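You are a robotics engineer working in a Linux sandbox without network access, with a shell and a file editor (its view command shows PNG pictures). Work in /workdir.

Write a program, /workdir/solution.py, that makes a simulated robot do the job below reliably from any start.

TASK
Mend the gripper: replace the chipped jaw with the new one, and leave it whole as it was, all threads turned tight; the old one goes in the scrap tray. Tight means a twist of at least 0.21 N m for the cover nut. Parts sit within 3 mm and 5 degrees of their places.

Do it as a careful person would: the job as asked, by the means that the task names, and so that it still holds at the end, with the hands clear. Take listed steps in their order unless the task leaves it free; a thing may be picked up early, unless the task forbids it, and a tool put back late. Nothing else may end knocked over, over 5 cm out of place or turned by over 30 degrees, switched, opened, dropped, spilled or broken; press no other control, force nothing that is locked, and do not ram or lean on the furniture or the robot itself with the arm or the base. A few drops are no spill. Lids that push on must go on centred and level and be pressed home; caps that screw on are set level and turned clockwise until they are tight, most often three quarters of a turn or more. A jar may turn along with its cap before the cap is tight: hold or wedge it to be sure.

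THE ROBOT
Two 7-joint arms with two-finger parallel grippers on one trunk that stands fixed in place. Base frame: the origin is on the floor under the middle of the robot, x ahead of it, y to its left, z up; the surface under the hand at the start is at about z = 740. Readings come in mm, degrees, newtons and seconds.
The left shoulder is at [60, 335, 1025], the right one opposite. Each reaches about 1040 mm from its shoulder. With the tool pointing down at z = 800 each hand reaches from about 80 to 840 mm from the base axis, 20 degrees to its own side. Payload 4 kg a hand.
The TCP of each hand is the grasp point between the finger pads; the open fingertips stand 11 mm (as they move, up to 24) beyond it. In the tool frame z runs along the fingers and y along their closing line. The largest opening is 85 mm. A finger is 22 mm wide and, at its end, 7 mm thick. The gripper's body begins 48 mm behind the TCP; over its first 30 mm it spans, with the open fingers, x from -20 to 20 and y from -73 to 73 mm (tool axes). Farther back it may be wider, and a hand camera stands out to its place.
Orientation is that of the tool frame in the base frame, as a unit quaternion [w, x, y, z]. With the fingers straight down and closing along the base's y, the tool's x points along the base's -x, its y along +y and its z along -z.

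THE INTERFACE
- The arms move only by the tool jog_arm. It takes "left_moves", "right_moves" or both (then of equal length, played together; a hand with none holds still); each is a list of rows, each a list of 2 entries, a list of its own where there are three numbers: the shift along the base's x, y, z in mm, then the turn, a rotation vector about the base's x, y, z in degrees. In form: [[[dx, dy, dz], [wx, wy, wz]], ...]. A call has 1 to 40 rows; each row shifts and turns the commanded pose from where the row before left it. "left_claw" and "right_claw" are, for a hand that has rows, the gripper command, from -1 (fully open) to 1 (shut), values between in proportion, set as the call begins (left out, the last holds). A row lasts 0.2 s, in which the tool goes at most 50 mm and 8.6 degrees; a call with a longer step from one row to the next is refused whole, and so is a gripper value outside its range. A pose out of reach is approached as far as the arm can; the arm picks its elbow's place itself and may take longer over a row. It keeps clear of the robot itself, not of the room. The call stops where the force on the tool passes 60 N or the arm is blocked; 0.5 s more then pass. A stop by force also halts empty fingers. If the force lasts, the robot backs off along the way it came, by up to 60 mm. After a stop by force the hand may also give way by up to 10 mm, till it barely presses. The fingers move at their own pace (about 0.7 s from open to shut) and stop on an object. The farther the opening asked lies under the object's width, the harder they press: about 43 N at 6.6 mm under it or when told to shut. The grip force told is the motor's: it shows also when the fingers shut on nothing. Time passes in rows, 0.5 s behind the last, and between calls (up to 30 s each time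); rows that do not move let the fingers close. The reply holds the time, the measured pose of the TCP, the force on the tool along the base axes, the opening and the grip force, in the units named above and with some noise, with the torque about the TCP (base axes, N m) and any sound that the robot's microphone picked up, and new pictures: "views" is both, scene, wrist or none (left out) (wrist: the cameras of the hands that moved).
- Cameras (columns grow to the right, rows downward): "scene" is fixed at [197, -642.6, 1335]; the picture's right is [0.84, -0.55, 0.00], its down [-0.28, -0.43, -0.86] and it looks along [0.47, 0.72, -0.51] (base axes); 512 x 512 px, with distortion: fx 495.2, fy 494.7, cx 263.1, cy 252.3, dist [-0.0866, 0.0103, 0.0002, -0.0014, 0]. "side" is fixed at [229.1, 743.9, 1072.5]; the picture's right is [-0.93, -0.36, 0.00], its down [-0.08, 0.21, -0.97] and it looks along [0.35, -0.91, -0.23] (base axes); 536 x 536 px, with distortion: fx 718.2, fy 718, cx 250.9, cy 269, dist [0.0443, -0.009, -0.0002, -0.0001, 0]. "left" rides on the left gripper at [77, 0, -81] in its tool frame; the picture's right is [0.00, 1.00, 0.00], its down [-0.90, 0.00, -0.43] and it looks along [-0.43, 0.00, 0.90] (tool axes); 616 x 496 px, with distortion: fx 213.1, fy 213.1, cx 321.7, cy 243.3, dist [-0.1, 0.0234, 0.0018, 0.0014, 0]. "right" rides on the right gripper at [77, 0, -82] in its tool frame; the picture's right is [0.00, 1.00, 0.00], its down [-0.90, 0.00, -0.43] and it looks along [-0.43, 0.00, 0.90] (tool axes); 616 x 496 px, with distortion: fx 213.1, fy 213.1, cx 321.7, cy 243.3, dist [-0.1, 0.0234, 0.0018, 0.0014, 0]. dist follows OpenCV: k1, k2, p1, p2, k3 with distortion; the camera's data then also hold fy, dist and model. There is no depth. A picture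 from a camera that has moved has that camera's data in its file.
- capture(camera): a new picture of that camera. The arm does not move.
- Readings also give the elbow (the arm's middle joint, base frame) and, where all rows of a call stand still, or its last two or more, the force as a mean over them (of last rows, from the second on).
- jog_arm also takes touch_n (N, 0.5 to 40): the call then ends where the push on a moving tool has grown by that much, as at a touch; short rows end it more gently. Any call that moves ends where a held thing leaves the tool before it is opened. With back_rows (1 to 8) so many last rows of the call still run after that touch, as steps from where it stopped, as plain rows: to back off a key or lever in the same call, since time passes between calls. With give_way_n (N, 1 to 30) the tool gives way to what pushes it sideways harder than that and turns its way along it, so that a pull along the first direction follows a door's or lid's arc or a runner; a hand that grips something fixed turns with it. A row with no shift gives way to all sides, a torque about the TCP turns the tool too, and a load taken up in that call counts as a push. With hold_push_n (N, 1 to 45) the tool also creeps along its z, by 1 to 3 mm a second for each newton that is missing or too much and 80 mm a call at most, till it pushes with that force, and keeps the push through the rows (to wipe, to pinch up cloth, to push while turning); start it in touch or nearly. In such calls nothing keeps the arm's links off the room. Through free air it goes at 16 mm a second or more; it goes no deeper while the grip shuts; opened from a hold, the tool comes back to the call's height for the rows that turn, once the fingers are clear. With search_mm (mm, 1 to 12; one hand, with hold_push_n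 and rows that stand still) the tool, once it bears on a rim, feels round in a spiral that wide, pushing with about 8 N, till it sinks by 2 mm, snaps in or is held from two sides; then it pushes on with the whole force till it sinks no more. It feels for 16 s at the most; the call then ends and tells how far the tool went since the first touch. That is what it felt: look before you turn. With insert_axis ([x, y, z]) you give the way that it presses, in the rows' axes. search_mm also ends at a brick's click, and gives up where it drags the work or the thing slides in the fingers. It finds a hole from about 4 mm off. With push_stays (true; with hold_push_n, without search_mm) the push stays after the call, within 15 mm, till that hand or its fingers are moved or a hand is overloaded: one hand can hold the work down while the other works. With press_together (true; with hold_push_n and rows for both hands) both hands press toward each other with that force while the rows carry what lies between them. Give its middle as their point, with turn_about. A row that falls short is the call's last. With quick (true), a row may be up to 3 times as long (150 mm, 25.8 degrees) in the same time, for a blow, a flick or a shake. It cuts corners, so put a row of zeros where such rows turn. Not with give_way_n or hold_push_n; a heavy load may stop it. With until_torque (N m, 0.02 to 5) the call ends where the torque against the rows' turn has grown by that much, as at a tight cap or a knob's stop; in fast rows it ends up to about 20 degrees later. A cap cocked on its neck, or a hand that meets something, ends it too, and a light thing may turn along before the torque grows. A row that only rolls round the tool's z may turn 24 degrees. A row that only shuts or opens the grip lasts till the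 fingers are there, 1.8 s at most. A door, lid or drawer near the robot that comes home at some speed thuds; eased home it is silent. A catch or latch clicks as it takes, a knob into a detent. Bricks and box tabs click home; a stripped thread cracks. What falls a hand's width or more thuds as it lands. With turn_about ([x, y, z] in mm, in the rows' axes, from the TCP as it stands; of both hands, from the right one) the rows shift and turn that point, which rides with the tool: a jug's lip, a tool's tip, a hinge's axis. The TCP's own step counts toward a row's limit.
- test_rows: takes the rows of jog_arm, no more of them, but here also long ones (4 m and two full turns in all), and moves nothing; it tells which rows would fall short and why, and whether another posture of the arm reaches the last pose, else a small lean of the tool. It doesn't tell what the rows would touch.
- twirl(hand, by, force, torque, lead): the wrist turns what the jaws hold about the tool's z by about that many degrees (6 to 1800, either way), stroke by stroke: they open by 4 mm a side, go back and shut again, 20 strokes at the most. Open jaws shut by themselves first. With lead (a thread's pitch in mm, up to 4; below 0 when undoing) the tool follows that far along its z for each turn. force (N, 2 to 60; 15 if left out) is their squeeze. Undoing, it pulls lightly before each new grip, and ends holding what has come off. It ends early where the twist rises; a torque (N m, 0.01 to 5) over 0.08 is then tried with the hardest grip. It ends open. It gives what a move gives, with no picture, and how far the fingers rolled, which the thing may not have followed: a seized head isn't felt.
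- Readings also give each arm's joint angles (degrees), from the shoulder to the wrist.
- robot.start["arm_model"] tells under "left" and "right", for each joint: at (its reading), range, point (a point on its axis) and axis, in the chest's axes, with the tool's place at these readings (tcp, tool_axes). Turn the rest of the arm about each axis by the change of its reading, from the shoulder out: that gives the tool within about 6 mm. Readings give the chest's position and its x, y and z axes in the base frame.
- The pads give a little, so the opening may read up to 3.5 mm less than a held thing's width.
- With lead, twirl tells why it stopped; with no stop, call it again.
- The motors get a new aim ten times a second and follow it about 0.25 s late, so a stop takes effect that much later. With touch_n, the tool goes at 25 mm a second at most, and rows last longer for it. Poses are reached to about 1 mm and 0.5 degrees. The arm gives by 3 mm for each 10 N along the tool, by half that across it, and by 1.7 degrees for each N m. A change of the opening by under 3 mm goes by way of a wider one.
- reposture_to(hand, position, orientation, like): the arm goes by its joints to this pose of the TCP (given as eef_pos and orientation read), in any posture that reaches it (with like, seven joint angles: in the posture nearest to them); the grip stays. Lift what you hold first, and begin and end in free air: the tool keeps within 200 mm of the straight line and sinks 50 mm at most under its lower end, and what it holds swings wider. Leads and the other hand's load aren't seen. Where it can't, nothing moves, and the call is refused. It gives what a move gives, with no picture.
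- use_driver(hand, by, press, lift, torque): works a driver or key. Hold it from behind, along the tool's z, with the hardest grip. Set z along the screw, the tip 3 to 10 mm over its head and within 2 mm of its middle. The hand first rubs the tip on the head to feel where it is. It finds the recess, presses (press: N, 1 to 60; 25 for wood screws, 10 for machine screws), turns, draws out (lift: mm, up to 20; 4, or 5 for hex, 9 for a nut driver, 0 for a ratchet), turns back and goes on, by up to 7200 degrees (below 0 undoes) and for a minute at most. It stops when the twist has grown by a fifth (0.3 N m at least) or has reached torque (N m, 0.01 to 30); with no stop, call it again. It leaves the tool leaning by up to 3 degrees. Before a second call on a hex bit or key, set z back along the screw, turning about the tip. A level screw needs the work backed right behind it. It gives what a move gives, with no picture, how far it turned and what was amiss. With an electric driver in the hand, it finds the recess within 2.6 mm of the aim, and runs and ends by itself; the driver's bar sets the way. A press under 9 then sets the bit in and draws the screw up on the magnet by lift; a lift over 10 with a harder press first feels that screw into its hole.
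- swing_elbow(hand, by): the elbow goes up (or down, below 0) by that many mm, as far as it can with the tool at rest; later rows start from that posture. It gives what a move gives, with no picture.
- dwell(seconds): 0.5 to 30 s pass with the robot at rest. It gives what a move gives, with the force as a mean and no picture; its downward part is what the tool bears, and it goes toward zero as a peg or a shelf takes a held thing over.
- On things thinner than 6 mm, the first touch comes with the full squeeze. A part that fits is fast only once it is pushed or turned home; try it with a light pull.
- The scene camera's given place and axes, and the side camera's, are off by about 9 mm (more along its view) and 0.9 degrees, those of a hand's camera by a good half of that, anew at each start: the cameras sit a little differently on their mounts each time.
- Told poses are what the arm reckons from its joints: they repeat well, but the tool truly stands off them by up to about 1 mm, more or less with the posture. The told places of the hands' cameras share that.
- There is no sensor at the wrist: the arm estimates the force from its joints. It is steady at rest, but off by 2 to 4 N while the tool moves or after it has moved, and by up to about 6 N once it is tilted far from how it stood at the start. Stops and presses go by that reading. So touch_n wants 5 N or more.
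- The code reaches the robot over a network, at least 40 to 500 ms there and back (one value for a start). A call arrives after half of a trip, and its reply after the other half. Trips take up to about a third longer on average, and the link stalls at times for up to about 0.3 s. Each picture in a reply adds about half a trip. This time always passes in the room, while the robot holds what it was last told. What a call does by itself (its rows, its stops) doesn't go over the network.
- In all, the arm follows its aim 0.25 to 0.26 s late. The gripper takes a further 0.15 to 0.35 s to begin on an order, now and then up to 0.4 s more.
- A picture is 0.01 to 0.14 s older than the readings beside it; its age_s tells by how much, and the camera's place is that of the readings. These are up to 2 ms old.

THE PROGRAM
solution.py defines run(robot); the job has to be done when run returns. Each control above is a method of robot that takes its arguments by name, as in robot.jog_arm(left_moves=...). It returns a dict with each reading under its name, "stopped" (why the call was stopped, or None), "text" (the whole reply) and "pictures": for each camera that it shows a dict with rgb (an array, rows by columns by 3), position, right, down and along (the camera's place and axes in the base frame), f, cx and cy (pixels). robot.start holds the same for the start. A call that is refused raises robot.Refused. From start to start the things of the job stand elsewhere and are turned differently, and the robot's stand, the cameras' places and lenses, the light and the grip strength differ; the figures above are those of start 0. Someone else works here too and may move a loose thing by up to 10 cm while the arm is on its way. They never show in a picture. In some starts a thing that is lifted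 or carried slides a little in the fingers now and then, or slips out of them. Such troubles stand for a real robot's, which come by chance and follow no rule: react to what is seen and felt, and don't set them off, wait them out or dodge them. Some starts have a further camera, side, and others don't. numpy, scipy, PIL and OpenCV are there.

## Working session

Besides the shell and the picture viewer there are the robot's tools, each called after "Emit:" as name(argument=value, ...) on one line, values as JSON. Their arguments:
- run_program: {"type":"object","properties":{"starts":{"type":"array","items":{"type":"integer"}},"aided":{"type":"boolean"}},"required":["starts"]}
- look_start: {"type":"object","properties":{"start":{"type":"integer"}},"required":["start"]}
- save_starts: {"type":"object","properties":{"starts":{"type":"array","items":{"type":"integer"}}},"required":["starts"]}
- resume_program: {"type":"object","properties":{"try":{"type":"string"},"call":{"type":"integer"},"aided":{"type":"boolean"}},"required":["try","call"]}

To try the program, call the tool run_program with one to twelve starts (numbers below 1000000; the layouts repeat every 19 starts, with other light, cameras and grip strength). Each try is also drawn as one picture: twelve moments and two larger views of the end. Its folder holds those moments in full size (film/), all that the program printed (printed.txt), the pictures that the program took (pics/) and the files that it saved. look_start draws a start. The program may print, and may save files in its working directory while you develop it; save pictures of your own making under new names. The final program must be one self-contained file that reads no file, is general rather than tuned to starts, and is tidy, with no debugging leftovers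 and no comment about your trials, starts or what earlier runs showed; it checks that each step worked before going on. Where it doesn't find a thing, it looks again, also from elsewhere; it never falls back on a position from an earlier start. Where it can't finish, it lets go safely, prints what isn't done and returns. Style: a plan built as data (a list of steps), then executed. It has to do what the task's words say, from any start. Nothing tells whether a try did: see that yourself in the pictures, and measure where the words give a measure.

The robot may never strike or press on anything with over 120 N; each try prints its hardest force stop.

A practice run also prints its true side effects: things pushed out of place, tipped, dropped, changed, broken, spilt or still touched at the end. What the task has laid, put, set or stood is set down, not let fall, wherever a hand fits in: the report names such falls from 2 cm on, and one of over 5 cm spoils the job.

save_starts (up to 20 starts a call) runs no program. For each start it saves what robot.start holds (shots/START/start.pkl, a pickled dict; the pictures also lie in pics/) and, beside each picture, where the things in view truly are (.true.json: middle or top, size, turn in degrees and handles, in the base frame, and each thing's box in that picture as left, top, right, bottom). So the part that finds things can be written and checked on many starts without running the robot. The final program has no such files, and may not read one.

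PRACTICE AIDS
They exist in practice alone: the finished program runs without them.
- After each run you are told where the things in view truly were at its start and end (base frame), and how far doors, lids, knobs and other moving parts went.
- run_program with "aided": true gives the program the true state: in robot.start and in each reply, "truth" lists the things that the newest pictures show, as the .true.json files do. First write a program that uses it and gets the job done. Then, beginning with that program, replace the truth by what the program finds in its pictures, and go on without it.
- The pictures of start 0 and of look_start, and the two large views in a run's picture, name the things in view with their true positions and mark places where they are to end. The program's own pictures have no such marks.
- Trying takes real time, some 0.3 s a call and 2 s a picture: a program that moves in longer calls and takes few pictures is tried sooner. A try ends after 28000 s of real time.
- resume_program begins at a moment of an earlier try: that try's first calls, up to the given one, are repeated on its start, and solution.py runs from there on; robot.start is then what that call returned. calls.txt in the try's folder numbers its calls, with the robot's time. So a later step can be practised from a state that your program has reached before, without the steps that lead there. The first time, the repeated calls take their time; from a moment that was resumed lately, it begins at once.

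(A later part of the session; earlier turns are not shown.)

```bash
cd /workdir && cat src/10_geometry.py src/20_parts.py
```

```text
"""Mend the wedge gripper: open it, swap the chipped jaw, close it and tighten its nuts.

Lengths are mm, angles degrees, and poses 4 x 4 matrices in the robot's base frame.
The parts are found by fitting their shapes to the edges in the hand camera's pictures.
"""
import contextlib
import functools
import itertools
import math
from collections import namedtuple

import cv2
import numpy as np
from scipy.optimize import least_squares
from scipy.spatial import ConvexHull
from scipy.spatial.transform import Rotation

UP = np.array([0.0, 0.0, 1.0])
ZERO = np.zeros(3)
RANDOM = np.random.default_rng(0)


class Setback(Exception):
    """A step did not work this time; it may be tried again."""


class Impasse(Setback):
    """A setback that trying the same step again will seldom mend."""


# ---------------------------------------------------------------- poses

def shift(x=0.0, y=0.0, z=0.0):
    pose = np.eye(4)
    pose[:3, 3] = x, y, z
    return pose


def turn(x=0.0, y=0.0, z=0.0):
    pose = np.eye(4)
    pose[:3, :3] = cv2.Rodrigues(np.radians([x, y, z]))[0]
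    return pose


def inverse(pose):
    return np.linalg.inv(pose)


def apply(pose, points):
    return np.asarray(points, float) @ pose[:3, :3].T + pose[:3, 3]


def placed(pose, position):
    pose = pose.copy()
    pose[:3, 3] = position
    return pose


def at_height(pose, z):
    return placed(pose, (pose[0, 3], pose[1, 3], z))


def turn_between(start, end):
    return Rotation.from_matrix(end[:3, :3] @ start[:3, :3].T).as_rotvec(degrees=True)


def gap(a, b):
    """Distance and angle between two poses."""
    return np.linalg.norm(a[:3, 3] - b[:3, 3]), np.linalg.norm(turn_between(a, b))


def heading(pose):
    return math.degrees(math.atan2(pose[1, 0], pose[0, 0]))


def wrapped(angle):
    return (angle + 180) % 360 - 180


def lean(axis):
    """Angle between a direction and straight up."""
    return math.degrees(math.acos(np.clip(axis[2], -1, 1)))


def normalised(vectors):
    return vectors / np.maximum(np.linalg.norm(vectors, axis=-1, keepdims=True), 1e-9)


def swing(start, end):
    """The rotation vector of the shortest turn from one direction to another."""
    return normalised(np.cross(start, end) + (1e-7, 0, 0)) * math.degrees(math.acos(np.clip(start @ end, -1, 1)))


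def about(pivot, rotation):
    return shift(*pivot) @ rotation @ shift(*-pivot)


DOWN = turn(y=180)


# ---------------------------------------------------------------- shapes

def circle(radius, x=0.0, y=0.0, sides=24):
    angles = (np.arange(sides) + 0.5) * 2 * math.pi / sides
    return [(x + radius * math.cos(a), y + radius * math.sin(a)) for a in angles]


def rectangle(x0, x1, y0, y1):
    return [(x0, y0), (x1, y0), (x1, y1), (x0, y1)]


def octagon(x, y, x_flat, y_flat):
    half = [(x, -x_flat), (x, x_flat), (y_flat, y), (-y_flat, y)]
    return half + [(-a, -b) for a, b in half]


def upright(outline, z0, z1):
    return [(x, y, z) for x, y in outline for z in (z0, z1)]


def across(profile, half_width):
    return [(x, y, z) for x, z in profile for y in (-half_width, half_width)]


def along_line(a, b, spacing):
    count = max(1, round(np.linalg.norm(b - a) / spacing))
    return a + np.outer((np.arange(count) + 0.5) / count, b - a)


def level(outline, z):
    return np.array([(x, y, z) for x, y in outline], float)


class Solid:
    """The convex hull of some corners, in one paint."""

    def __init__(self, corners, paint):
        self.corners = np.array(corners, float)
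        self.paint = paint
        self.hull = ConvexHull(self.corners)
        self.planes = np.unique(self.hull.equations.round(5) + 0.0, axis=0)

    def distance(self, points):
        """A lower bound of the points' distance from the solid, negative inside."""
        return (points @ self.planes[:, :3].T + self.planes[:, 3]).max(-1)

    def cast(self, eye, rays, shrink=0.0):
        """At which multiple of each ray it is met (else infinity), and that face's normal."""
        rate = rays @ self.planes[:, :3].T + 1e-9
        crossing = -(self.planes[:, :3] @ eye + self.planes[:, 3] + shrink) / rate
        entries = np.where(rate < 0, crossing, -np.inf)
        enter, leave = entries.max(-1), np.where(rate > 0, crossing, np.inf).min(-1)
        met = (enter > 0) & (enter < leave)
        return np.where(met, enter, np.inf), self.planes[entries.argmax(-1), :3]

    def patches(self, area):
        """Points strewn over the faces, one for so much area, and the normals there."""
        triangles = self.corners[self.hull.simplices]
        sides = triangles[:, 1:] - triangles[:, :1]
        areas = np.cumsum(np.linalg.norm(np.cross(sides[:, 0], sides[:, 1]), axis=1) / 2)
        index = np.searchsorted(areas, np.arange(area / 2, areas[-1], area))
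        shares = np.outer(np.arange(len(index)), (0.7549, 0.5698)) % 1
        shares = np.where(shares.sum(1, keepdims=True) > 1, 1 - shares, shares)
        return triangles[index, 0] + np.einsum('nk,nkj->nj', shares, sides[index]), self.hull.equations[index, :3]

    def edges(self):
        """Each edge's ends and the normals of its two faces."""
        normals = self.hull.equations[:, :3]
        for i, neighbours in enumerate(self.hull.neighbors):
            for k, j in enumerate(neighbours):
                if j > i and normals[i] @ normals[j] < 0.9999:
                    a, b = self.corners[np.delete(self.hull.simplices[i], k)]
                    yield a, b, normals[i], normals[j]


class Shape:
    """Solids, and the rims of holes in their upper faces or the underside, with points along all edges."""

    def __init__(self, solids, rims=(), spacing=2.5):
        self.solids, self.rims, self.spacing = solids, rims, spacing
        self.corners = np.vstack([s.corners for s in solids])
        self.middle = (self.corners.min(0) + self.corners.max(0)) / 2
        self.radius = np.linalg.norm(self.corners - self.middle, axis=1).max()
        lines = [edge for solid in solids for edge in solid.edges()]
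        lines += [(a, b, UP if a[2] else -UP, ZERO) for rim in rims for a, b in zip(rim, np.roll(rim, 1, 0))]
        rows = np.array([(point, normalised(b - a), m, n)
                         for a, b, m, n in lines for point in along_line(a, b, spacing)])
        self.points, self.tangents, self.normals = rows[:, 0], rows[:, 1], rows[:, 2:]
        self.sharp = (rows[:, 2] * rows[:, 3]).sum(1) < 0.7

    def stances(self):
        """The directions that can point up while the shape rests on a level surface, its weight not too high."""
        centre = np.average([s.corners.mean(0) for s in self.solids], 0, [s.hull.volume for s in self.solids])
        hull = Solid(self.corners, None)
        ups, heights = -hull.planes[:, :3], -hull.planes @ (*centre, 1)
        over_its_face = hull.distance(centre - ups * heights[:, None]) < 0.01
        return normalised(ups[over_its_face & (heights < 1.3 * centre[2])])

    def distance(self, points):
        return np.min([solid.distance(points) for solid in self.solids], 0)

    def hides(self, points, eye):
        return np.any([solid.cast(eye, points - eye, 0.3)[0] < 1 for solid in self.solids], 0)

    def visible(self, pose, eye, others=()):
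        """Indices of the edge points in view, past the other (shape, pose) pairs."""
        own_eye = apply(inverse(pose), eye)
        facing = np.einsum('nkj,nj->nk', self.normals, normalised(own_eye - self.points))
        outline = (facing[:, 0] > 0) != (facing[:, 1] > 0)
        index = np.flatnonzero(outline | (self.sharp & (facing.min(1) > 0.15)))
        index = index[~self.hides(self.points[index], own_eye)]
        for shape, where in others:
            back = inverse(where)
            index = index[~shape.hides(apply(back @ pose, self.points[index]), apply(back, eye))]
        return index


def merged(things, spacing):
    """One shape out of several (shape, pose) pairs."""
    return Shape([Solid(apply(pose, s.corners), s.paint) for shape, pose in things for s in shape.solids],
                 [apply(pose, rim) for shape, pose in things for rim in shape.rims], spacing)


def clearance(shape, pose, others):
    """About the least distance from a shape to the other (shape, pose) pairs, 50 at most."""
    least = 50.0
    for other, where in others:
        between = inverse(where) @ pose
        if np.linalg.norm(apply(between, shape.middle) - other.middle) < shape.radius + other.radius + least:
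            least = min(least, other.distance(apply(between, shape.points)).min(),
                        shape.distance(apply(inverse(between), other.points)).min())
    return least


def lowest(shape, pose):
    return apply(pose, shape.corners)[:, 2].min()


def resting(shape, orientation, spot):
    """The pose in which a shape so turned rests with its middle over a spot."""
    x, y, _ = apply(orientation, shape.middle)
    return shift(*(spot - (x, y, lowest(shape, orientation)))) @ orientation


def laid_flat(shape, pose):
    """A pose turned about the shape's middle into the nearest of its stances."""
    axis = max(shape.stances @ pose[:3, :3].T, key=lambda direction: direction[2])
    return about(apply(pose, shape.middle), turn(*swing(axis, UP))) @ pose


# The gripper's frame lies on the bench under its middle, with x toward the chipped jaw.
# Each part's frame lies at the middle of its underside; a jaw's pad faces its -x.
BENCH_Z = 740.0
PLATE, DECK, STUD_Y = 9.0, 72.0, 44.0
BODY_OUTLINE = octagon(73.9, 57.9, 20.3, 14.4)
HOUSING = Shape(
    [Solid(upright(octagon(95, 75, 65, 85), 0, PLATE), 'housing'),
     Solid(upright(BODY_OUTLINE, PLATE, DECK), 'housing'),
     Solid(upright(rectangle(-12, 12, -76, -57.9), 22, 31), 'fittings'),
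     *(Solid(upright(circle(2.3, y=y, sides=12), DECK, 89), 'steel') for y in (-STUD_Y, STUD_Y))],
    [level(rectangle(-62.5, 62.5, -12.4, 12.4), DECK)], spacing=4)
COVER = Shape(
    [Solid(upright(BODY_OUTLINE, 0, 7.7), 'blue'), Solid(upright(circle(13.6), 7.7, 24), 'blue')],
    [level(rectangle(32, 62, -11.8, 11.8), 7.7), level(rectangle(-62, -32, -11.8, 11.8), 7.7),
     level(circle(7.5), 24), *(level(circle(3.6, y=y, sides=10), 7.7) for y in (-STUD_Y, STUD_Y))],
    spacing=4)
NUT = Shape(
    [Solid(upright(circle(9, sides=36), 0, 10), 'brass'),
     Solid([*upright(circle(15, sides=36), 10, 19.2), *level(circle(14.2, sides=36), 20)], 'brass')],
    [level(circle(3.6, sides=12), z) for z in (0, 20)])
WEDGE = Shape(
    [Solid([*level(circle(4.7), 0), *upright(circle(6), 3, 18)], 'steel'),
     Solid(across([(-7.6, 18), (7.6, 18), (19.3, 38), (-19.3, 38)], 11.5), 'brass'),
     Solid([*upright(circle(7), 38, 52), *level(circle(5.5), 56)], 'steel')])
JAW_BODY = [Solid(across([(-27, 0), (27.2, 0), (27.2, 20), (-15.2, 20)], 11.7), 'steel'),
            Solid(across([(4, 20), (22, 20), (22, 50), (15.2, 74), (4, 74)], 9.9), 'steel')]
JAW = Shape([*JAW_BODY, Solid(across(rectangle(0, 4, 42.3, 74), 9.9), 'orange')])
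CHIPPED_JAW = Shape([*JAW_BODY, Solid(across(rectangle(0, 4, 42.3, 60), 9.9), 'brown'),
                     Solid(across(rectangle(6.5, 15, 73.8, 74.1), 9.5), 'red')])
TRAY = Shape(
    [Solid(upright(rectangle(-71, 71, -56, 56), 0, 4), 'red'),
     *(Solid(upright(rectangle(s * 71, s * 75, -54, 54), 0, 35), 'red') for s in (-1, 1)),
     *(Solid(upright(rectangle(-69, 69, s * 56, s * 60), 0, 35), 'red') for s in (-1, 1))], spacing=5)
LEAFLET = Shape([Solid(across([(-95, 0), (95, 0), (55, 265)], 209), 'paper')], spacing=12)


def fingertip(opening):
    """How far the fingertips stand beyond the TCP."""
    return math.sqrt(57 ** 2 - (opening / 2 - 6) ** 2) - 32.8


@functools.cache
def finger_shape(opening):
    """The palm and the fingers, in the tool's frame."""
    tip, y = fingertip(opening), opening / 2
    pieces = [upright(rectangle(-22, 22, -38, 38), -80, -48)]
    for side in (-1, 1):
        links = [(11, y + 0.5, tip - 38), (11, y + 7, tip - 30), (14, y + 27, tip - 41),
                 (20, y + 31, tip - 52), (20, y + 1, tip - 44), (20, 66, -85), (20, 10, -85)]
        pieces += [upright(rectangle(-11, 11, side * y, side * (y + 7.5)), tip - 38, tip),
                   [(s * a, side * b, c) for a, b, c in links for s in (-1, 1)]]
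    return Shape([Solid(corners, 'hand') for corners in pieces], spacing=5)


# The rest of the hand: wrist, connector, wrist sensor and camera.
WRIST = Shape([Solid(corners, 'hand') for corners in (
    upright(circle(47, sides=12), -310, -88),
    upright(rectangle(-70, 0, -22, 22), -140, -88),
    upright(rectangle(0, 90, -48, 48), -185, -140),
    apply(shift(77, 0, -81.5) @ turn(y=-25.5), upright(rectangle(-21, 21, -23, 23), -30, 0)))], spacing=10)


Grip = namedtuple('Grip', 'pose width cost tolerance', defaults=(3.5,))
Thing = namedtuple('Thing', 'shape marks patch contrast seat turns grips', defaults=(1, None, (0,), ()))


def grips_on(point, width, bites, headings, tilts, cost=0.0):
    """Tool poses in a part's frame: the pads on a point, the fingertips a bite beyond it.

    Leaning fingers may also be set aside, to keep their lower corner off the bench.
    """
    return [Grip(shift(*point) @ turn(z=way) @ turn(y=tilt) @ DOWN @ shift(aside, 0, bite - fingertip(width)),
                 width, cost + abs(tilt) / 20 + bites[0] - bite + abs(aside) / 3)
            for bite in bites for way in headings for tilt in sorted({*tilts, *(-t for t in tilts)})
            for aside in ((0, -6.5, 6.5) if abs(tilt) > 30 else (0,))]


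def rough_grips(shape, pose):
    """Grips from above across whatever a shape offers in a pose, in its own frame; the squarer the better."""
    surface, normals = map(np.vstack, zip(*[solid.patches(8) for solid in shape.solids]))
    grips = []
    for solid, way, tilt, bite in itertools.product(shape.solids, range(0, 360, 15), range(-45, 46, 15), (8, 2, -2)):
        point = apply(pose, solid.corners.mean(0))
        hold = inverse(pose) @ shift(*point) @ turn(z=way) @ turn(y=tilt) @ DOWN
        x, y, z = apply(inverse(hold), surface).T
        between_pads = (abs(x) < 11) & (z < bite)
        y, facing = y[between_pads], normals[between_pads] @ hold[:3, 1]
        if len(y) > 40 and (width := np.ptp(y)) < 70:
            askew = 2 - facing[y > y.max() - 1.5].max() + facing[y < y.min() + 1.5].min()
            hold = hold @ shift(0, y.min() + width / 2, bite - fingertip(width))
            grips.append(Grip(hold, width, cost=40 * askew + width / 6 - bite / 2, tolerance=width))
    return grips


def hand_corners(grips):
    """For each grip, the corners of the hand in the part's frame."""
    return np.array([apply(grip.pose, np.vstack([finger_shape(round(grip.width)).corners, WRIST.corners]))
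                     for grip in grips])


ALL_ROUND = range(0, 360, 30)
TILTS = (0, 8, 16, 25, 35, 45, 50, 55, 70, 90, 110, 125, 135, 145)
NUT_WIDTH = 29
TURNING_GRIPS = grips_on((0, 0, 15), NUT_WIDTH, [4.5], ALL_ROUND, [0])
NUT_GRIPS = grips_on((0, 0, 15), NUT_WIDTH, (7, 4, 0.5), ALL_ROUND, TILTS)
COVER_GRIPS = grips_on((0, 0, 17), 26.5, (7, 5, 3), np.arange(22.5, 360, 45), TILTS[:8])
WEDGE_GRIPS = (grips_on((0, 0, 50), 14, (9, 6, 3), ALL_ROUND, TILTS)
               + grips_on((0, 0, 30), 23, (10, 5), (0, 180), TILTS[4:], cost=-3))
JAW_GRIPS = (grips_on((12, 0, 48), 20, (13, 8, 3), (0, 180), TILTS)
             + grips_on((11, 0, 46), 22, (6, 2), (90, 270), TILTS[4:])
             + grips_on((5, 0, 11), 23.4, (10, 4), (0, 180), TILTS[6:]))

# Each thing's shape, the paints that give it away, how wide a patch of them is and how well its edges show;
# for a part also its seat in the gripper, the turns that leave it the same and the ways to hold it.
JAW_SEAT = shift(35, 0, 52)
THINGS = {
    'housing': Thing(HOUSING, ['housing'], 60),
    'tray': Thing(TRAY, ['red'], 60, 0.7),
    'leaflet': Thing(LEAFLET, ['paper'], 80),
    'first nut': Thing(NUT, ['brass'], 20, 1, shift(0, -STUD_Y, 80), ALL_ROUND, NUT_GRIPS),
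    'second nut': Thing(NUT, ['brass'], 20, 1, shift(0, STUD_Y, 80), ALL_ROUND, NUT_GRIPS),
    'cover': Thing(COVER, ['blue'], 60, 1, shift(z=DECK), (0, 180), COVER_GRIPS),
    'wedge': Thing(WEDGE, ['brass'], 20, 1, shift(z=34), (0, 180), WEDGE_GRIPS),
    'good jaw': Thing(JAW, ['orange', 'lit steel'], 12, 1, turn(z=180) @ JAW_SEAT, (0,), JAW_GRIPS),
    'new jaw': Thing(JAW, ['orange', 'lit steel'], 12, 1, JAW_SEAT, (0,), JAW_GRIPS),
    'chipped jaw': Thing(CHIPPED_JAW, ['red', 'lit steel'], 12, 0.85, JAW_SEAT, (0,), JAW_GRIPS),
}
AS_FOUND = {'housing': np.eye(4),
            **{name: thing.seat for name, thing in THINGS.items() if thing.grips and name != 'new jaw'}}
GRIPPER = Thing(merged([(THINGS[name].shape, seat) for name, seat in AS_FOUND.items()], 4), ['blue'], 60)



Rest = namedtuple('Rest', 'orientation regrips onward_grips')


@functools.cache
def rests_of(name):
    """The ways in which a part can be set down, how many regrips each is from standing, and by which grips."""
    shape, grips = THINGS[name].shape, THINGS[name].grips
    hands, axes = hand_corners(grips), np.array([grip.pose[:3, 2] for grip in grips])
    ups = [UP] + [up for up in shape.stances if abs(up[0] * up[1]) < 0.01 and lean(up) > 1]
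    usable = [((hands @ up).min(1) > (shape.corners @ up).min() + 0.5) & (axes @ up < -0.55) for up in ups]
    found = {0: (0, ())}
    for regrips in (1, 2):
        leading_on = np.any([usable[i] for i in found], 0)
        for i, both in enumerate(usable & leading_on):
            if both.any():
                found.setdefault(i, (regrips, list(itertools.compress(grips, both))))
    return [Rest(turn(*swing(up, UP)), *found.get(i, (math.inf, ()))) for i, up in enumerate(ups)]
```

```bash
cd /workdir && cat src/30_vision.py src/40_search.py
```

```text
# ---------------------------------------------------------------- pictures

# A pixel has the tint of the nearest of these colours, once the picture is balanced on the bench.
SWATCHES = {
    'green': [(120, 143, 131)],
    'dim green': [(68, 82, 75)],
    'black': [(16, 18, 17), (34, 36, 36)],
    'slate': [(45, 52, 72), (14, 24, 42), (98, 104, 124)],
    'grey': [(75, 75, 77), (135, 135, 137)],
    'white': [(215, 215, 215)],
    'blue': [(50, 115, 215), (15, 50, 115), (115, 175, 250)],
    'brass': [(200, 165, 50), (90, 70, 12), (250, 235, 130), (252, 252, 180), (62, 62, 22)],
    'orange': [(220, 110, 45), (130, 55, 12), (235, 160, 115)],
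    'brown': [(56, 36, 20), (125, 88, 52)],
    'red': [(200, 50, 45), (115, 20, 17), (215, 110, 108)],
}
# In per cent, the tints that each paint shows. Steel mirrors what is round it, or the lights.
LOOKS = {
    'bench': {'green': 85, 'dim green': 12},
    'housing': {'slate': 75, 'black': 10, 'grey': 10, 'dim green': 1, 'blue': 1},
    'fittings': {'slate': 40, 'black': 10, 'grey': 10, 'dim green': 10, 'blue': 10, 'brass': 15, 'white': 3},
    'steel': {'green': 20, 'dim green': 25, 'slate': 20, 'grey': 20, 'white': 2, 'blue': 5, 'red': 8},
    'lit steel': {'grey': 45, 'white': 40, 'slate': 5, 'green': 3, 'dim green': 3},
    'blue': {'blue': 88, 'slate': 4, 'green': 4, 'dim green': 2},
    'brass': {'brass': 85, 'white': 5, 'dim green': 5},
    'orange': {'orange': 80, 'white': 6, 'grey': 6, 'brown': 4, 'red': 3},
    'brown': {'brown': 70, 'black': 10, 'grey': 5, 'slate': 5, 'orange': 3, 'red': 3},
    'red': {'red': 95},
    'paper': {'white': 45, 'grey': 20, 'slate': 20, 'blue': 8, 'brass': 3, 'black': 2, 'orange': 1},
    'hand': {'black': 80, 'grey': 10, 'green': 5},
}
PAINTS, TINTS = list(LOOKS), list(SWATCHES)
LIKELIHOOD = np.log([[look.get(tint, 0.5) for tint in SWATCHES] for look in LOOKS.values()])
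STEEL, LIT_STEEL = PAINTS.index('steel'), PAINTS.index('lit steel')


def colour_code(rgb):
    red, green, blue = np.moveaxis(np.log(np.asarray(rgb, np.float32) + 8), -1, 0)
    return np.stack([red - green, blue - green, (red + green + blue) / 12], -1)


def tints_of(rgb):
    """For each pixel the index of its tint."""
    red, green, blue = np.moveaxis(rgb, -1, 0)
    bench = (green > 1.04 * red) & (green < 1.5 * red) & (green > 0.97 * blue) & (green > 60)
    gain = SWATCHES['green'][0] / np.median(rgb[bench], 0) if bench.mean() > 0.02 else 1
    gain = 1 + (gain - 1) * np.clip((255 - rgb.max(2, keepdims=True)) / 30, 0, 1)
    swatches = colour_code([colour for colours in SWATCHES.values() for colour in colours])
    tints = np.array([i for i, colours in enumerate(SWATCHES.values()) for _ in colours])
    return tints[(2 * colour_code(rgb * gain) @ swatches.T - (swatches ** 2).sum(1)).argmax(-1)]


Match = namedtuple('Match', 'points pixels normals offsets clear weights')


class View:
    """A picture with its camera, and the hand's pose and opening when it was taken."""

    def __init__(self, picture, mount_error, tool, opening):
        self.told = np.eye(4)
        axes = np.array([picture[k] for k in ('right', 'down', 'along')], float).T
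        self.told[:3, :3] = Rotation.from_matrix(axes).as_matrix()
        self.told[:3, 3] = picture['position']
        self.mount(mount_error)
        self.focal = np.array([picture['f'], picture.get('fy', picture['f'])], float)
        self.centre = np.array([picture['cx'], picture['cy']], float)
        self.lens = np.array(picture.get('dist', np.zeros(5)), float)
        self.rgb = cv2.GaussianBlur(np.asarray(picture['rgb'], np.float32), (0, 0), 0.6)
        self.size = np.array(self.rgb.shape[1::-1])
        self.hand = [(finger_shape(round(opening)), tool)]

    def mount(self, error):
        self.pose = self.told @ error

    @property
    def eye(self):
        return self.pose[:3, 3]

    def project(self, points):
        local = (points - self.eye) @ self.pose[:3, :3]
        x, y = np.moveaxis(np.clip(local[..., :2] / np.maximum(local[..., 2:], 1), -3, 3), -1, 0)
        k1, k2, p1, p2, k3 = self.lens
        r2 = x * x + y * y
        radial = 1 + r2 * (k1 + r2 * (k2 + r2 * k3))
        bent = np.stack([x * radial + 2 * p1 * x * y + p2 * (r2 + 2 * x * x),
                         y * radial + 2 * p2 * x * y + p1 * (r2 + 2 * y * y)], -1)
        return bent * self.focal + self.centre

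    def inside(self, pixels, border=4):
        return ((pixels > border) & (pixels < self.size - 1 - border)).all(-1)

    def rays(self):
        """Each pixel's direction in the camera's axes."""
        flat = (np.stack(np.meshgrid(*map(np.arange, self.size)), -1) - self.centre) / self.focal
        flat = cv2.undistortPoints(flat.reshape(-1, 1, 2), np.eye(3), self.lens).reshape(flat.shape)
        return normalised(np.dstack([flat, np.ones(flat.shape[:2])])).astype(np.float32)

    def tints(self):
        return tints_of(self.rgb)

    def grain(self):
        """The edges near each pixel as a complex number: their clearness, and twice their normal's angle."""
        slope = (cv2.Sobel(self.rgb, -1, 1, 0) + 1j * cv2.Sobel(self.rgb, -1, 0, 1)) / 8
        grain = (slope ** 2).sum(2)
        grain /= abs(grain) + faint(self.rgb) ** 2
        return cv2.GaussianBlur(grain.real, (0, 0), 1) + 1j * cv2.GaussianBlur(grain.imag, (0, 0), 1)

    def window(self, points):
        """The slices of the picture that hold the points."""
        pixels = self.project(points)
        low = np.clip(pixels.min(0) - 3, 0, self.size).astype(int)
        high = np.clip(pixels.max(0) + 4, 0, self.size).astype(int)
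        return slice(low[1], high[1]), slice(low[0], high[0])

    def shows_bench(self, points):
        pixels = self.project(points)
        columns, rows = np.moveaxis(np.clip(pixels, 0, self.size - 1).astype(int), -1, 0)
        return self.inside(pixels) & (LIKELIHOOD[PAINTS.index('bench'), self.tints[rows, columns]] > 0)

    def render(self, shape, pose):
        """The window that a shape shows in, and there its depth and the index of its paint."""
        box = self.window(apply(pose, shape.points))
        rays = self.rays[box] @ (self.pose[:3, :3].T @ pose[:3, :3])
        depth, paint = np.full(rays.shape[:2], np.inf), np.zeros(rays.shape[:2], int)
        for solid in shape.solids:
            here, normals = solid.cast(apply(inverse(pose), self.eye), rays)
            nearer = here < depth
            depth[nearer], paint[nearer] = here[nearer], PAINTS.index(solid.paint)
            if solid.paint == 'steel':
                mirrored = rays - 2 * normals * (rays * normals).sum(-1, keepdims=True)
                paint[nearer & (mirrored @ pose[2, :3] > 0.1)] = LIT_STEEL
        return box, depth, paint

    def backdrop(self, things):
        """Depth and paint of each pixel, were there only the bench, the hand and these things."""
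        depth = (BENCH_Z - 25 - self.eye[2]) / np.minimum(self.rays @ self.pose[2, :3], -1e-3)
        paint = np.zeros(depth.shape, int)
        for shape, pose in [*things, *self.hand]:
            box, here, its_paint = self.render(shape, pose)
            nearer = here < depth[box]
            depth[box][nearer], paint[box][nearer] = here[nearer], its_paint[nearer]
        return depth, paint

    def outline(self, shape, pose, others=()):
        """The visible edge points of a shape, their pixels and the edges' normals there."""
        index = shape.visible(pose, self.eye, [*others, *self.hand])
        points = apply(pose, shape.points[index])
        pixels = self.project(points)
        run = self.project(points + shape.tangents[index] @ pose[:3, :3].T) - pixels
        scale = self.focal[0] / np.linalg.norm(points - self.eye, axis=1)
        keep = self.inside(pixels) & (np.linalg.norm(run, axis=1) > 0.25 * scale)
        return points[keep], pixels[keep], normalised(run[keep, ::-1] * (1, -1))

    def match_edges(self, shape, pose, others, reach):
        """For a shape's visible edge points: how far off the likeliest edge lies, within so many pixels."""
        points, pixels, normals = self.outline(shape, pose, others)
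        if not len(points):
            return Match(points, pixels, normals, *np.zeros((3, 0)))
        steps = np.arange(-reach - 1, reach + 1.01, 0.5)
        spots = pixels[:, None] + steps[:, None] * normals[:, None]
        aside = normals[:, None, ::-1] * (1, -1)
        profile = sum(cv2.remap(self.rgb, (spots + k * aside).astype(np.float32), None,
                                cv2.INTER_CUBIC, borderMode=cv2.BORDER_REPLICATE)
                      for k in (-1, 0, 1)) / 3
        slope = np.linalg.norm(profile[:, 2:] - profile[:, :-2], axis=2)
        before, here, after = slope[:, :-2], slope[:, 1:-1], slope[:, 2:]
        steps = steps[2:-2]
        clear = here ** 2 / (here ** 2 + faint(profile[:, 2:-2]) ** 2) * (here >= before) * (here > after)
        best = np.arange(len(pixels)), (clear * np.exp(-(steps / reach) ** 2)).argmax(1)
        bend = np.minimum(before[best] - 2 * here[best] + after[best], -1e-6)
        offsets = steps[best[1]] + np.clip(0.25 * (before[best] - after[best]) / bend, -0.25, 0.25)
        weights = clear[best] / (1 + (offsets / (0.45 * reach)) ** 2)
        return Match(points, pixels, normals, offsets, clear[best], weights)


def faint(rgb):
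    """The slope, in levels to a pixel, of an edge that barely shows among these colours."""
    return 3 + 0.07 * rgb.mean(-1)


def edge_equations(view, match, pivot):
    """Weighted linear equations in the small shift and turn that lay matched points on their edges."""
    rates = np.stack([((view.project(match.points + 0.1 * axis) - match.pixels) * match.normals).sum(1) / 0.1
                      for axis in np.eye(3)], 1)
    rates = np.c_[rates, np.radians(np.cross(match.points - pivot, rates))]
    return rates * match.weights[:, None], match.offsets * match.weights


def leeway(x=0.0, y=0.0, z=0.0, roll=0.0, pitch=0.0, yaw=0.0, axes=np.eye(4)):
    """By how much a pose may be off along and about some axes: rows of shift and turn in base axes."""
    return np.diag([x, y, z, roll, pitch, yaw]) @ np.kron(np.eye(2), axes[:3, :3].T)


def fit_pose(views, shape, pose, others, motions):
    """Refine a pose on the edges in the views, within a leeway."""
    total = np.zeros(6)
    for reach in (4, 3, 3, 2, 2, 1.5, 1.5):
        pivot = apply(pose, shape.middle)
        rates, offsets = map(np.concatenate, zip(*[
            edge_equations(view, view.match_edges(shape, pose, others, reach), pivot) for view in views]))
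        rates = rates @ motions.T
        step = 1.2 * np.linalg.solve(rates.T @ rates + 2 * np.eye(6), rates.T @ offsets - 2 * total)
        total += step
        step = step @ motions
        pose = shift(*step[:3]) @ about(pivot, turn(*step[3:])) @ pose
    return pose


def edge_match(views, shape, pose, others=()):
    """The share of the shape's visible edge points that lie on edges in the views."""
    matches = [view.match_edges(shape, pose, others, 2) for view in views]
    return sum(m.clear @ np.exp(-m.offsets ** 2) for m in matches) / (5 + sum(len(m.clear) for m in matches))


# ---------------------------------------------------------------- finding things

EDGE_WEIGHT = 12
LIKE_ENOUGH, SURE = 0.27, 0.4
DIRECTIONS = normalised(RANDOM.normal(size=(300, 3)))
Sketch = namedtuple('Sketch', 'points normals paints area tangents length in_view')


@functools.cache
def sketch_of(shape):
    """A few points on a shape's faces, then on its sharp edges, and which of them show from each direction."""
    area = sum(solid.hull.area for solid in shape.solids) / 300
    patches = [(point, normal, PAINTS.index(solid.paint)) for solid in shape.solids
               for point, normal in zip(*solid.patches(area)) if shape.distance(point + normal) > 0]
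    points, normals, paints = map(np.array, zip(*patches))
    sharp = np.flatnonzero(shape.sharp)
    edges = sharp[::math.ceil(len(sharp) / 200)]
    points = np.vstack([points, shape.points[edges]])
    in_view = np.array([~shape.hides(points, shape.middle + (shape.radius + 180) * d) for d in DIRECTIONS])
    return Sketch(points, normals, paints, area, shape.tangents[edges],
                  shape.spacing * len(sharp) / len(edges), in_view)


class Evidence:
    """What a view shows beyond the bench, the hand and the things whose places are known."""

    def __init__(self, view, others):
        self.view = view
        self.depth, paint = view.backdrop(others)
        self.known = LIKELIHOOD[paint, view.tints]

    def pixels_of(self, points):
        """The points' pixel indices, and the pixels to a mm there: 0 where they don't show."""
        pixels = self.view.project(points)
        inside = self.view.inside(pixels)
        pixels = np.where(inside[..., None], pixels + 0.5, 0).astype(int)
        index = pixels[..., 1], pixels[..., 0]
        distance = np.linalg.norm(points - self.view.eye, axis=-1)
        return index, inside * (distance < self.depth[index] + 4) * self.view.focal[0] / distance

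    def votes(self, paints, points, size):
        """How well a patch of these paints, so wide and among known things, suits each point; and if it shows."""
        index, scale = self.pixels_of(points)
        best = LIKELIHOOD[[PAINTS.index(paint) for paint in paints]].max(0)
        gain = np.maximum(best[self.view.tints] - self.known - 1, 0)
        known_round_it = cv2.blur((self.known > 0).astype(float), (2 * size + 60,) * 2)
        return (cv2.GaussianBlur(gain, (0, 0), 0.3 * size) * known_round_it ** 2)[index] * (scale > 0), scale > 0

    def scores(self, shape, poses):
        """How much better the view is explained with the shape in each of many poses."""
        sketch, view = sketch_of(shape), self.view
        count = len(sketch.paints)
        turns, places = poses[:, :3, :3], poses[:, :3, 3]
        eyes = np.einsum('nj,njk->nk', view.eye - places, turns)
        index, scale = self.pixels_of(sketch.points @ turns.transpose(0, 2, 1) + places[:, None])
        scale *= sketch.in_view[((eyes - shape.middle) @ DIRECTIONS.T).argmax(1)]
        sights = normalised(eyes[:, None] - sketch.points)
        facing = np.maximum((sights[:, :count] * sketch.normals).sum(2), 0)
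        faces, edges = tuple(i[:, :count] for i in index), tuple(i[:, count:] for i in index)
        mirrored = 2 * facing[..., None] * sketch.normals - sights[:, :count]
        lit = (sketch.paints == STEEL) & (np.einsum('nmj,nj->nm', mirrored, turns[:, 2]) > 0.1)
        gain = LIKELIHOOD[np.where(lit, LIT_STEEL, sketch.paints), view.tints[faces]] - self.known[faces]
        picture_axes = (view.pose[:3, 0] + 1j * view.pose[:3, 1]) @ turns
        normals = np.einsum('nmj,nj->nm', np.cross(sights[:, count:], sketch.tangents), picture_axes)
        agreement = (view.grain[edges] * normals.conj() ** 2).real / (abs(normals) + 1e-6)
        return (sketch.area * (gain * facing * scale[:, :count] ** 2).sum(1)
                + EDGE_WEIGHT * sketch.length * (agreement * scale[:, count:]).sum(1))


def likely_spots(evidence, thing, near, span):
    """A few places, best first, where the views show a thing's paints and no known thing explains them."""
    points = np.mgrid[280:900:7, -620:480:7, 10:140:14].reshape(3, -1).T + BENCH_Z * UP
    away = np.linalg.norm(points[:, :2] - near[:2], axis=1)
    points, away = points[away < span], away[away < span]
    if not (evidence and len(points)):
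        return []
    votes, shows = map(np.array, zip(*[e.votes(thing.marks, points, thing.patch) for e in evidence]))
    votes = (np.sqrt(votes).sum(0) / (shows.sum(0) + 0.5)) ** 2 * (1 - 0.5 * away / span)
    spots = []
    while len(spots) < 3 and votes.max() > 0.1:
        spots.append(points[votes.argmax()])
        votes[np.linalg.norm((points - spots[-1])[:, :2], axis=1) < thing.shape.radius + 15] = 0
    return spots


def climb(evidence, shape, poses, motions, trials=150):
    """Better the poses by ever smaller random steps, dropping the worst as they go; best first."""
    def scored(candidates):
        sunk = BENCH_Z - 3 - (candidates[:, 2, :3] @ shape.corners.T).min(1) - candidates[:, 2, 3]
        candidates[:, 2, 3] += np.maximum(sunk, 0)
        return np.concatenate([total_scores(evidence, shape, candidates[i:i + 100])
                               for i in range(0, len(candidates), 100)])

    poses = np.array(poses)
    scores = scored(poses)
    for size, keep in zip(np.geomspace(1, 0.08, 12), np.geomspace(trials / 5, 10, 12)):
        best = np.argsort(-scores)[:round(keep)]
        poses, scores = poses[best], scores[best]
        tried = np.repeat(poses, max(5, round(0.5 * trials / len(poses))), 0)
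        steps = RANDOM.normal(size=(len(tried), 6)) * RANDOM.uniform(0.2, 1, (len(tried), 1)) * size @ motions
        middles = tried[:, :3, :3] @ shape.middle + tried[:, :3, 3] + steps[:, :3]
        tried[:, :3, :3] = Rotation.from_rotvec(steps[:, 3:], degrees=True).as_matrix() @ tried[:, :3, :3]
        tried[:, :3, 3] = middles - tried[:, :3, :3] @ shape.middle
        new_scores = scored(tried).reshape(len(poses), -1)
        better = new_scores.max(1) > scores
        poses[better] = tried.reshape(len(poses), -1, 4, 4)[better, new_scores.argmax(1)[better]]
        scores = np.maximum(scores, new_scores.max(1))
    return poses[np.argsort(-scores)]


def total_scores(evidence, shape, poses):
    return sum(e.scores(shape, np.array(poses)) for e in evidence)


def merits(evidence, shape, poses, others):
    views = [e.view for e in evidence]
    return total_scores(evidence, shape, poses).clip(1) * [edge_match(views, shape, pose, others) for pose in poses]


def best_fit(evidence, shape, poses, others, motions):
    """Fit each of some poses to the edges, and give the one that then explains the views best."""
    poses = [fit_pose([e.view for e in evidence], shape, pose, others, motions) for pose in poses]
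    return poses[merits(evidence, shape, poses, others).argmax()]


def search_pose(evidence, shape, spot, others, standing):
    """The pose near a spot in which a shape explains the views best: standing on the bench, or any."""
    wide = shape.radius / 4

    def strewn(turns, on_bench):
        turns = Rotation.from_rotvec(np.outer(np.arange(len(turns)), UP)) * turns
        poses = np.tile(np.eye(4), (len(turns), 1, 1))
        poses[:, :3, :3] = turns.as_matrix()
        poses[:, :3, 3] = spot + RANDOM.normal(size=(len(turns), 3)) * wide - turns.apply(shape.middle)
        if on_bench:
            poses[:, 2, 3] = BENCH_Z - (poses[:, 2, :3] @ shape.corners.T).min(1)
        return poses

    poses, motions = strewn(Rotation.identity(600), True), leeway(wide, wide, 1, yaw=15)
    if not standing:
        rests = Rotation.from_rotvec(RANDOM.choice([swing(up, UP) for up in shape.stances], 1200), degrees=True)
        poses = np.vstack([poses[:200], strewn(rests, True), strewn(Rotation.identity(300), False),
                           strewn(Rotation.from_quat(RANDOM.normal(size=(2800, 4))), False)])
        motions = leeway(wide, wide, wide, 15, 15, 15)
    return best_fit(evidence, shape, climb(evidence, shape, poses, motions, 0.4 * len(poses))[:6], others, motions)


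def pixels_showing(views, shape, pose, others):
    """For each pixel that a shape covers: the index of its paint, that of the tint, and whether it shows there."""
    columns = []
    for view in views:
        box, depth, paint = view.render(shape, pose)
        covered = np.isfinite(depth)
        points = apply(view.pose, view.rays[box][covered] * depth[covered, None])
        hidden = [other.hides(apply(inverse(where), points), apply(inverse(where), view.eye))
                  for other, where in [*others, *view.hand]]
        columns.append((paint[covered], view.tints[box][covered], ~np.any(hidden, 0)))
    return map(np.concatenate, zip(*columns))


def likeness(views, shape, pose, others):
    """How well a shape in a pose agrees with the views, in edges and in tints, from 0 to 1."""
    paints, tints, shows = pixels_showing(views, shape, pose, others)
    suits = (LIKELIHOOD[paints, tints] > math.log(4.5)) & shows
    return edge_match(views, shape, pose, others) * (suits.sum() / (shows.sum() + 20)) ** 2


def credence(views, thing, pose, others):
    """A thing's likeness in a pose, allowing for its contrast; less where it is mostly hidden.

    The jaws are told apart by whether the pad is orange.
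    """
    if thing.shape in (JAW, CHIPPED_JAW):
        paints, tints, shows = pixels_showing(views, JAW, pose, others)
        orange = tints[shows & (paints == PAINTS.index('orange'))] == TINTS.index('orange')
        if len(orange) > 60 and (orange.mean() > 0.3) != (thing.shape is JAW):
            return 0.0
    *_, shows = pixels_showing(views, thing.shape, pose, others)
    return likeness(views, thing.shape, pose, others) / thing.contrast * min(2 * shows.sum() / (len(shows) + 1), 1)


def find_standing(thing, views, others, near, span):
    """The likeliest pose of a thing that stands on the bench round a point, and its credence."""
    evidence = [Evidence(view, others) for view in views]
    best = None, 0.0
    for spot in likely_spots(evidence, thing, near, span):
        pose = search_pose(evidence, thing.shape, spot, others, standing=True)
        best = max(best, (pose, credence(views, thing, pose, others)), key=lambda match: match[1])
        if best[1] > SURE:
            break
    return best


def calibrate(views, shape, pose):
    """Fit how the hand camera sits on its mount, and a level shape's pose, to views from all round."""
    def poses_for(x):
        mount_error = shift(*x[:3]) @ turn(*x[3:6])
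        for view in views:
            view.mount(mount_error)
        return mount_error, pose @ shift(*x[6:9]) @ turn(z=x[9])

    def misfit(x):
        where = poses_for(x)[1]
        return np.concatenate([
            (((view.project(apply(where @ inverse(start), m.points)) - m.pixels) * m.normals).sum(1) - m.offsets)
            * m.weights for view, start, m in zip(views, starts, matches)])

    unknowns = np.zeros(10)
    starts = [climb([Evidence(view, ())], shape, [pose], leeway(10, 10, 10, yaw=5))[0] for view in views]
    for reach in (4, 6, 5, 5, 4, 4, 3, 3, 2, 2, 2, 1.5, 1.5):
        matches = [view.match_edges(shape, start, (), reach) for view, start in zip(views, starts)]
        unknowns = least_squares(misfit, unknowns).x
        starts = [poses_for(unknowns)[1]] * len(views)
    return poses_for(unknowns)
```

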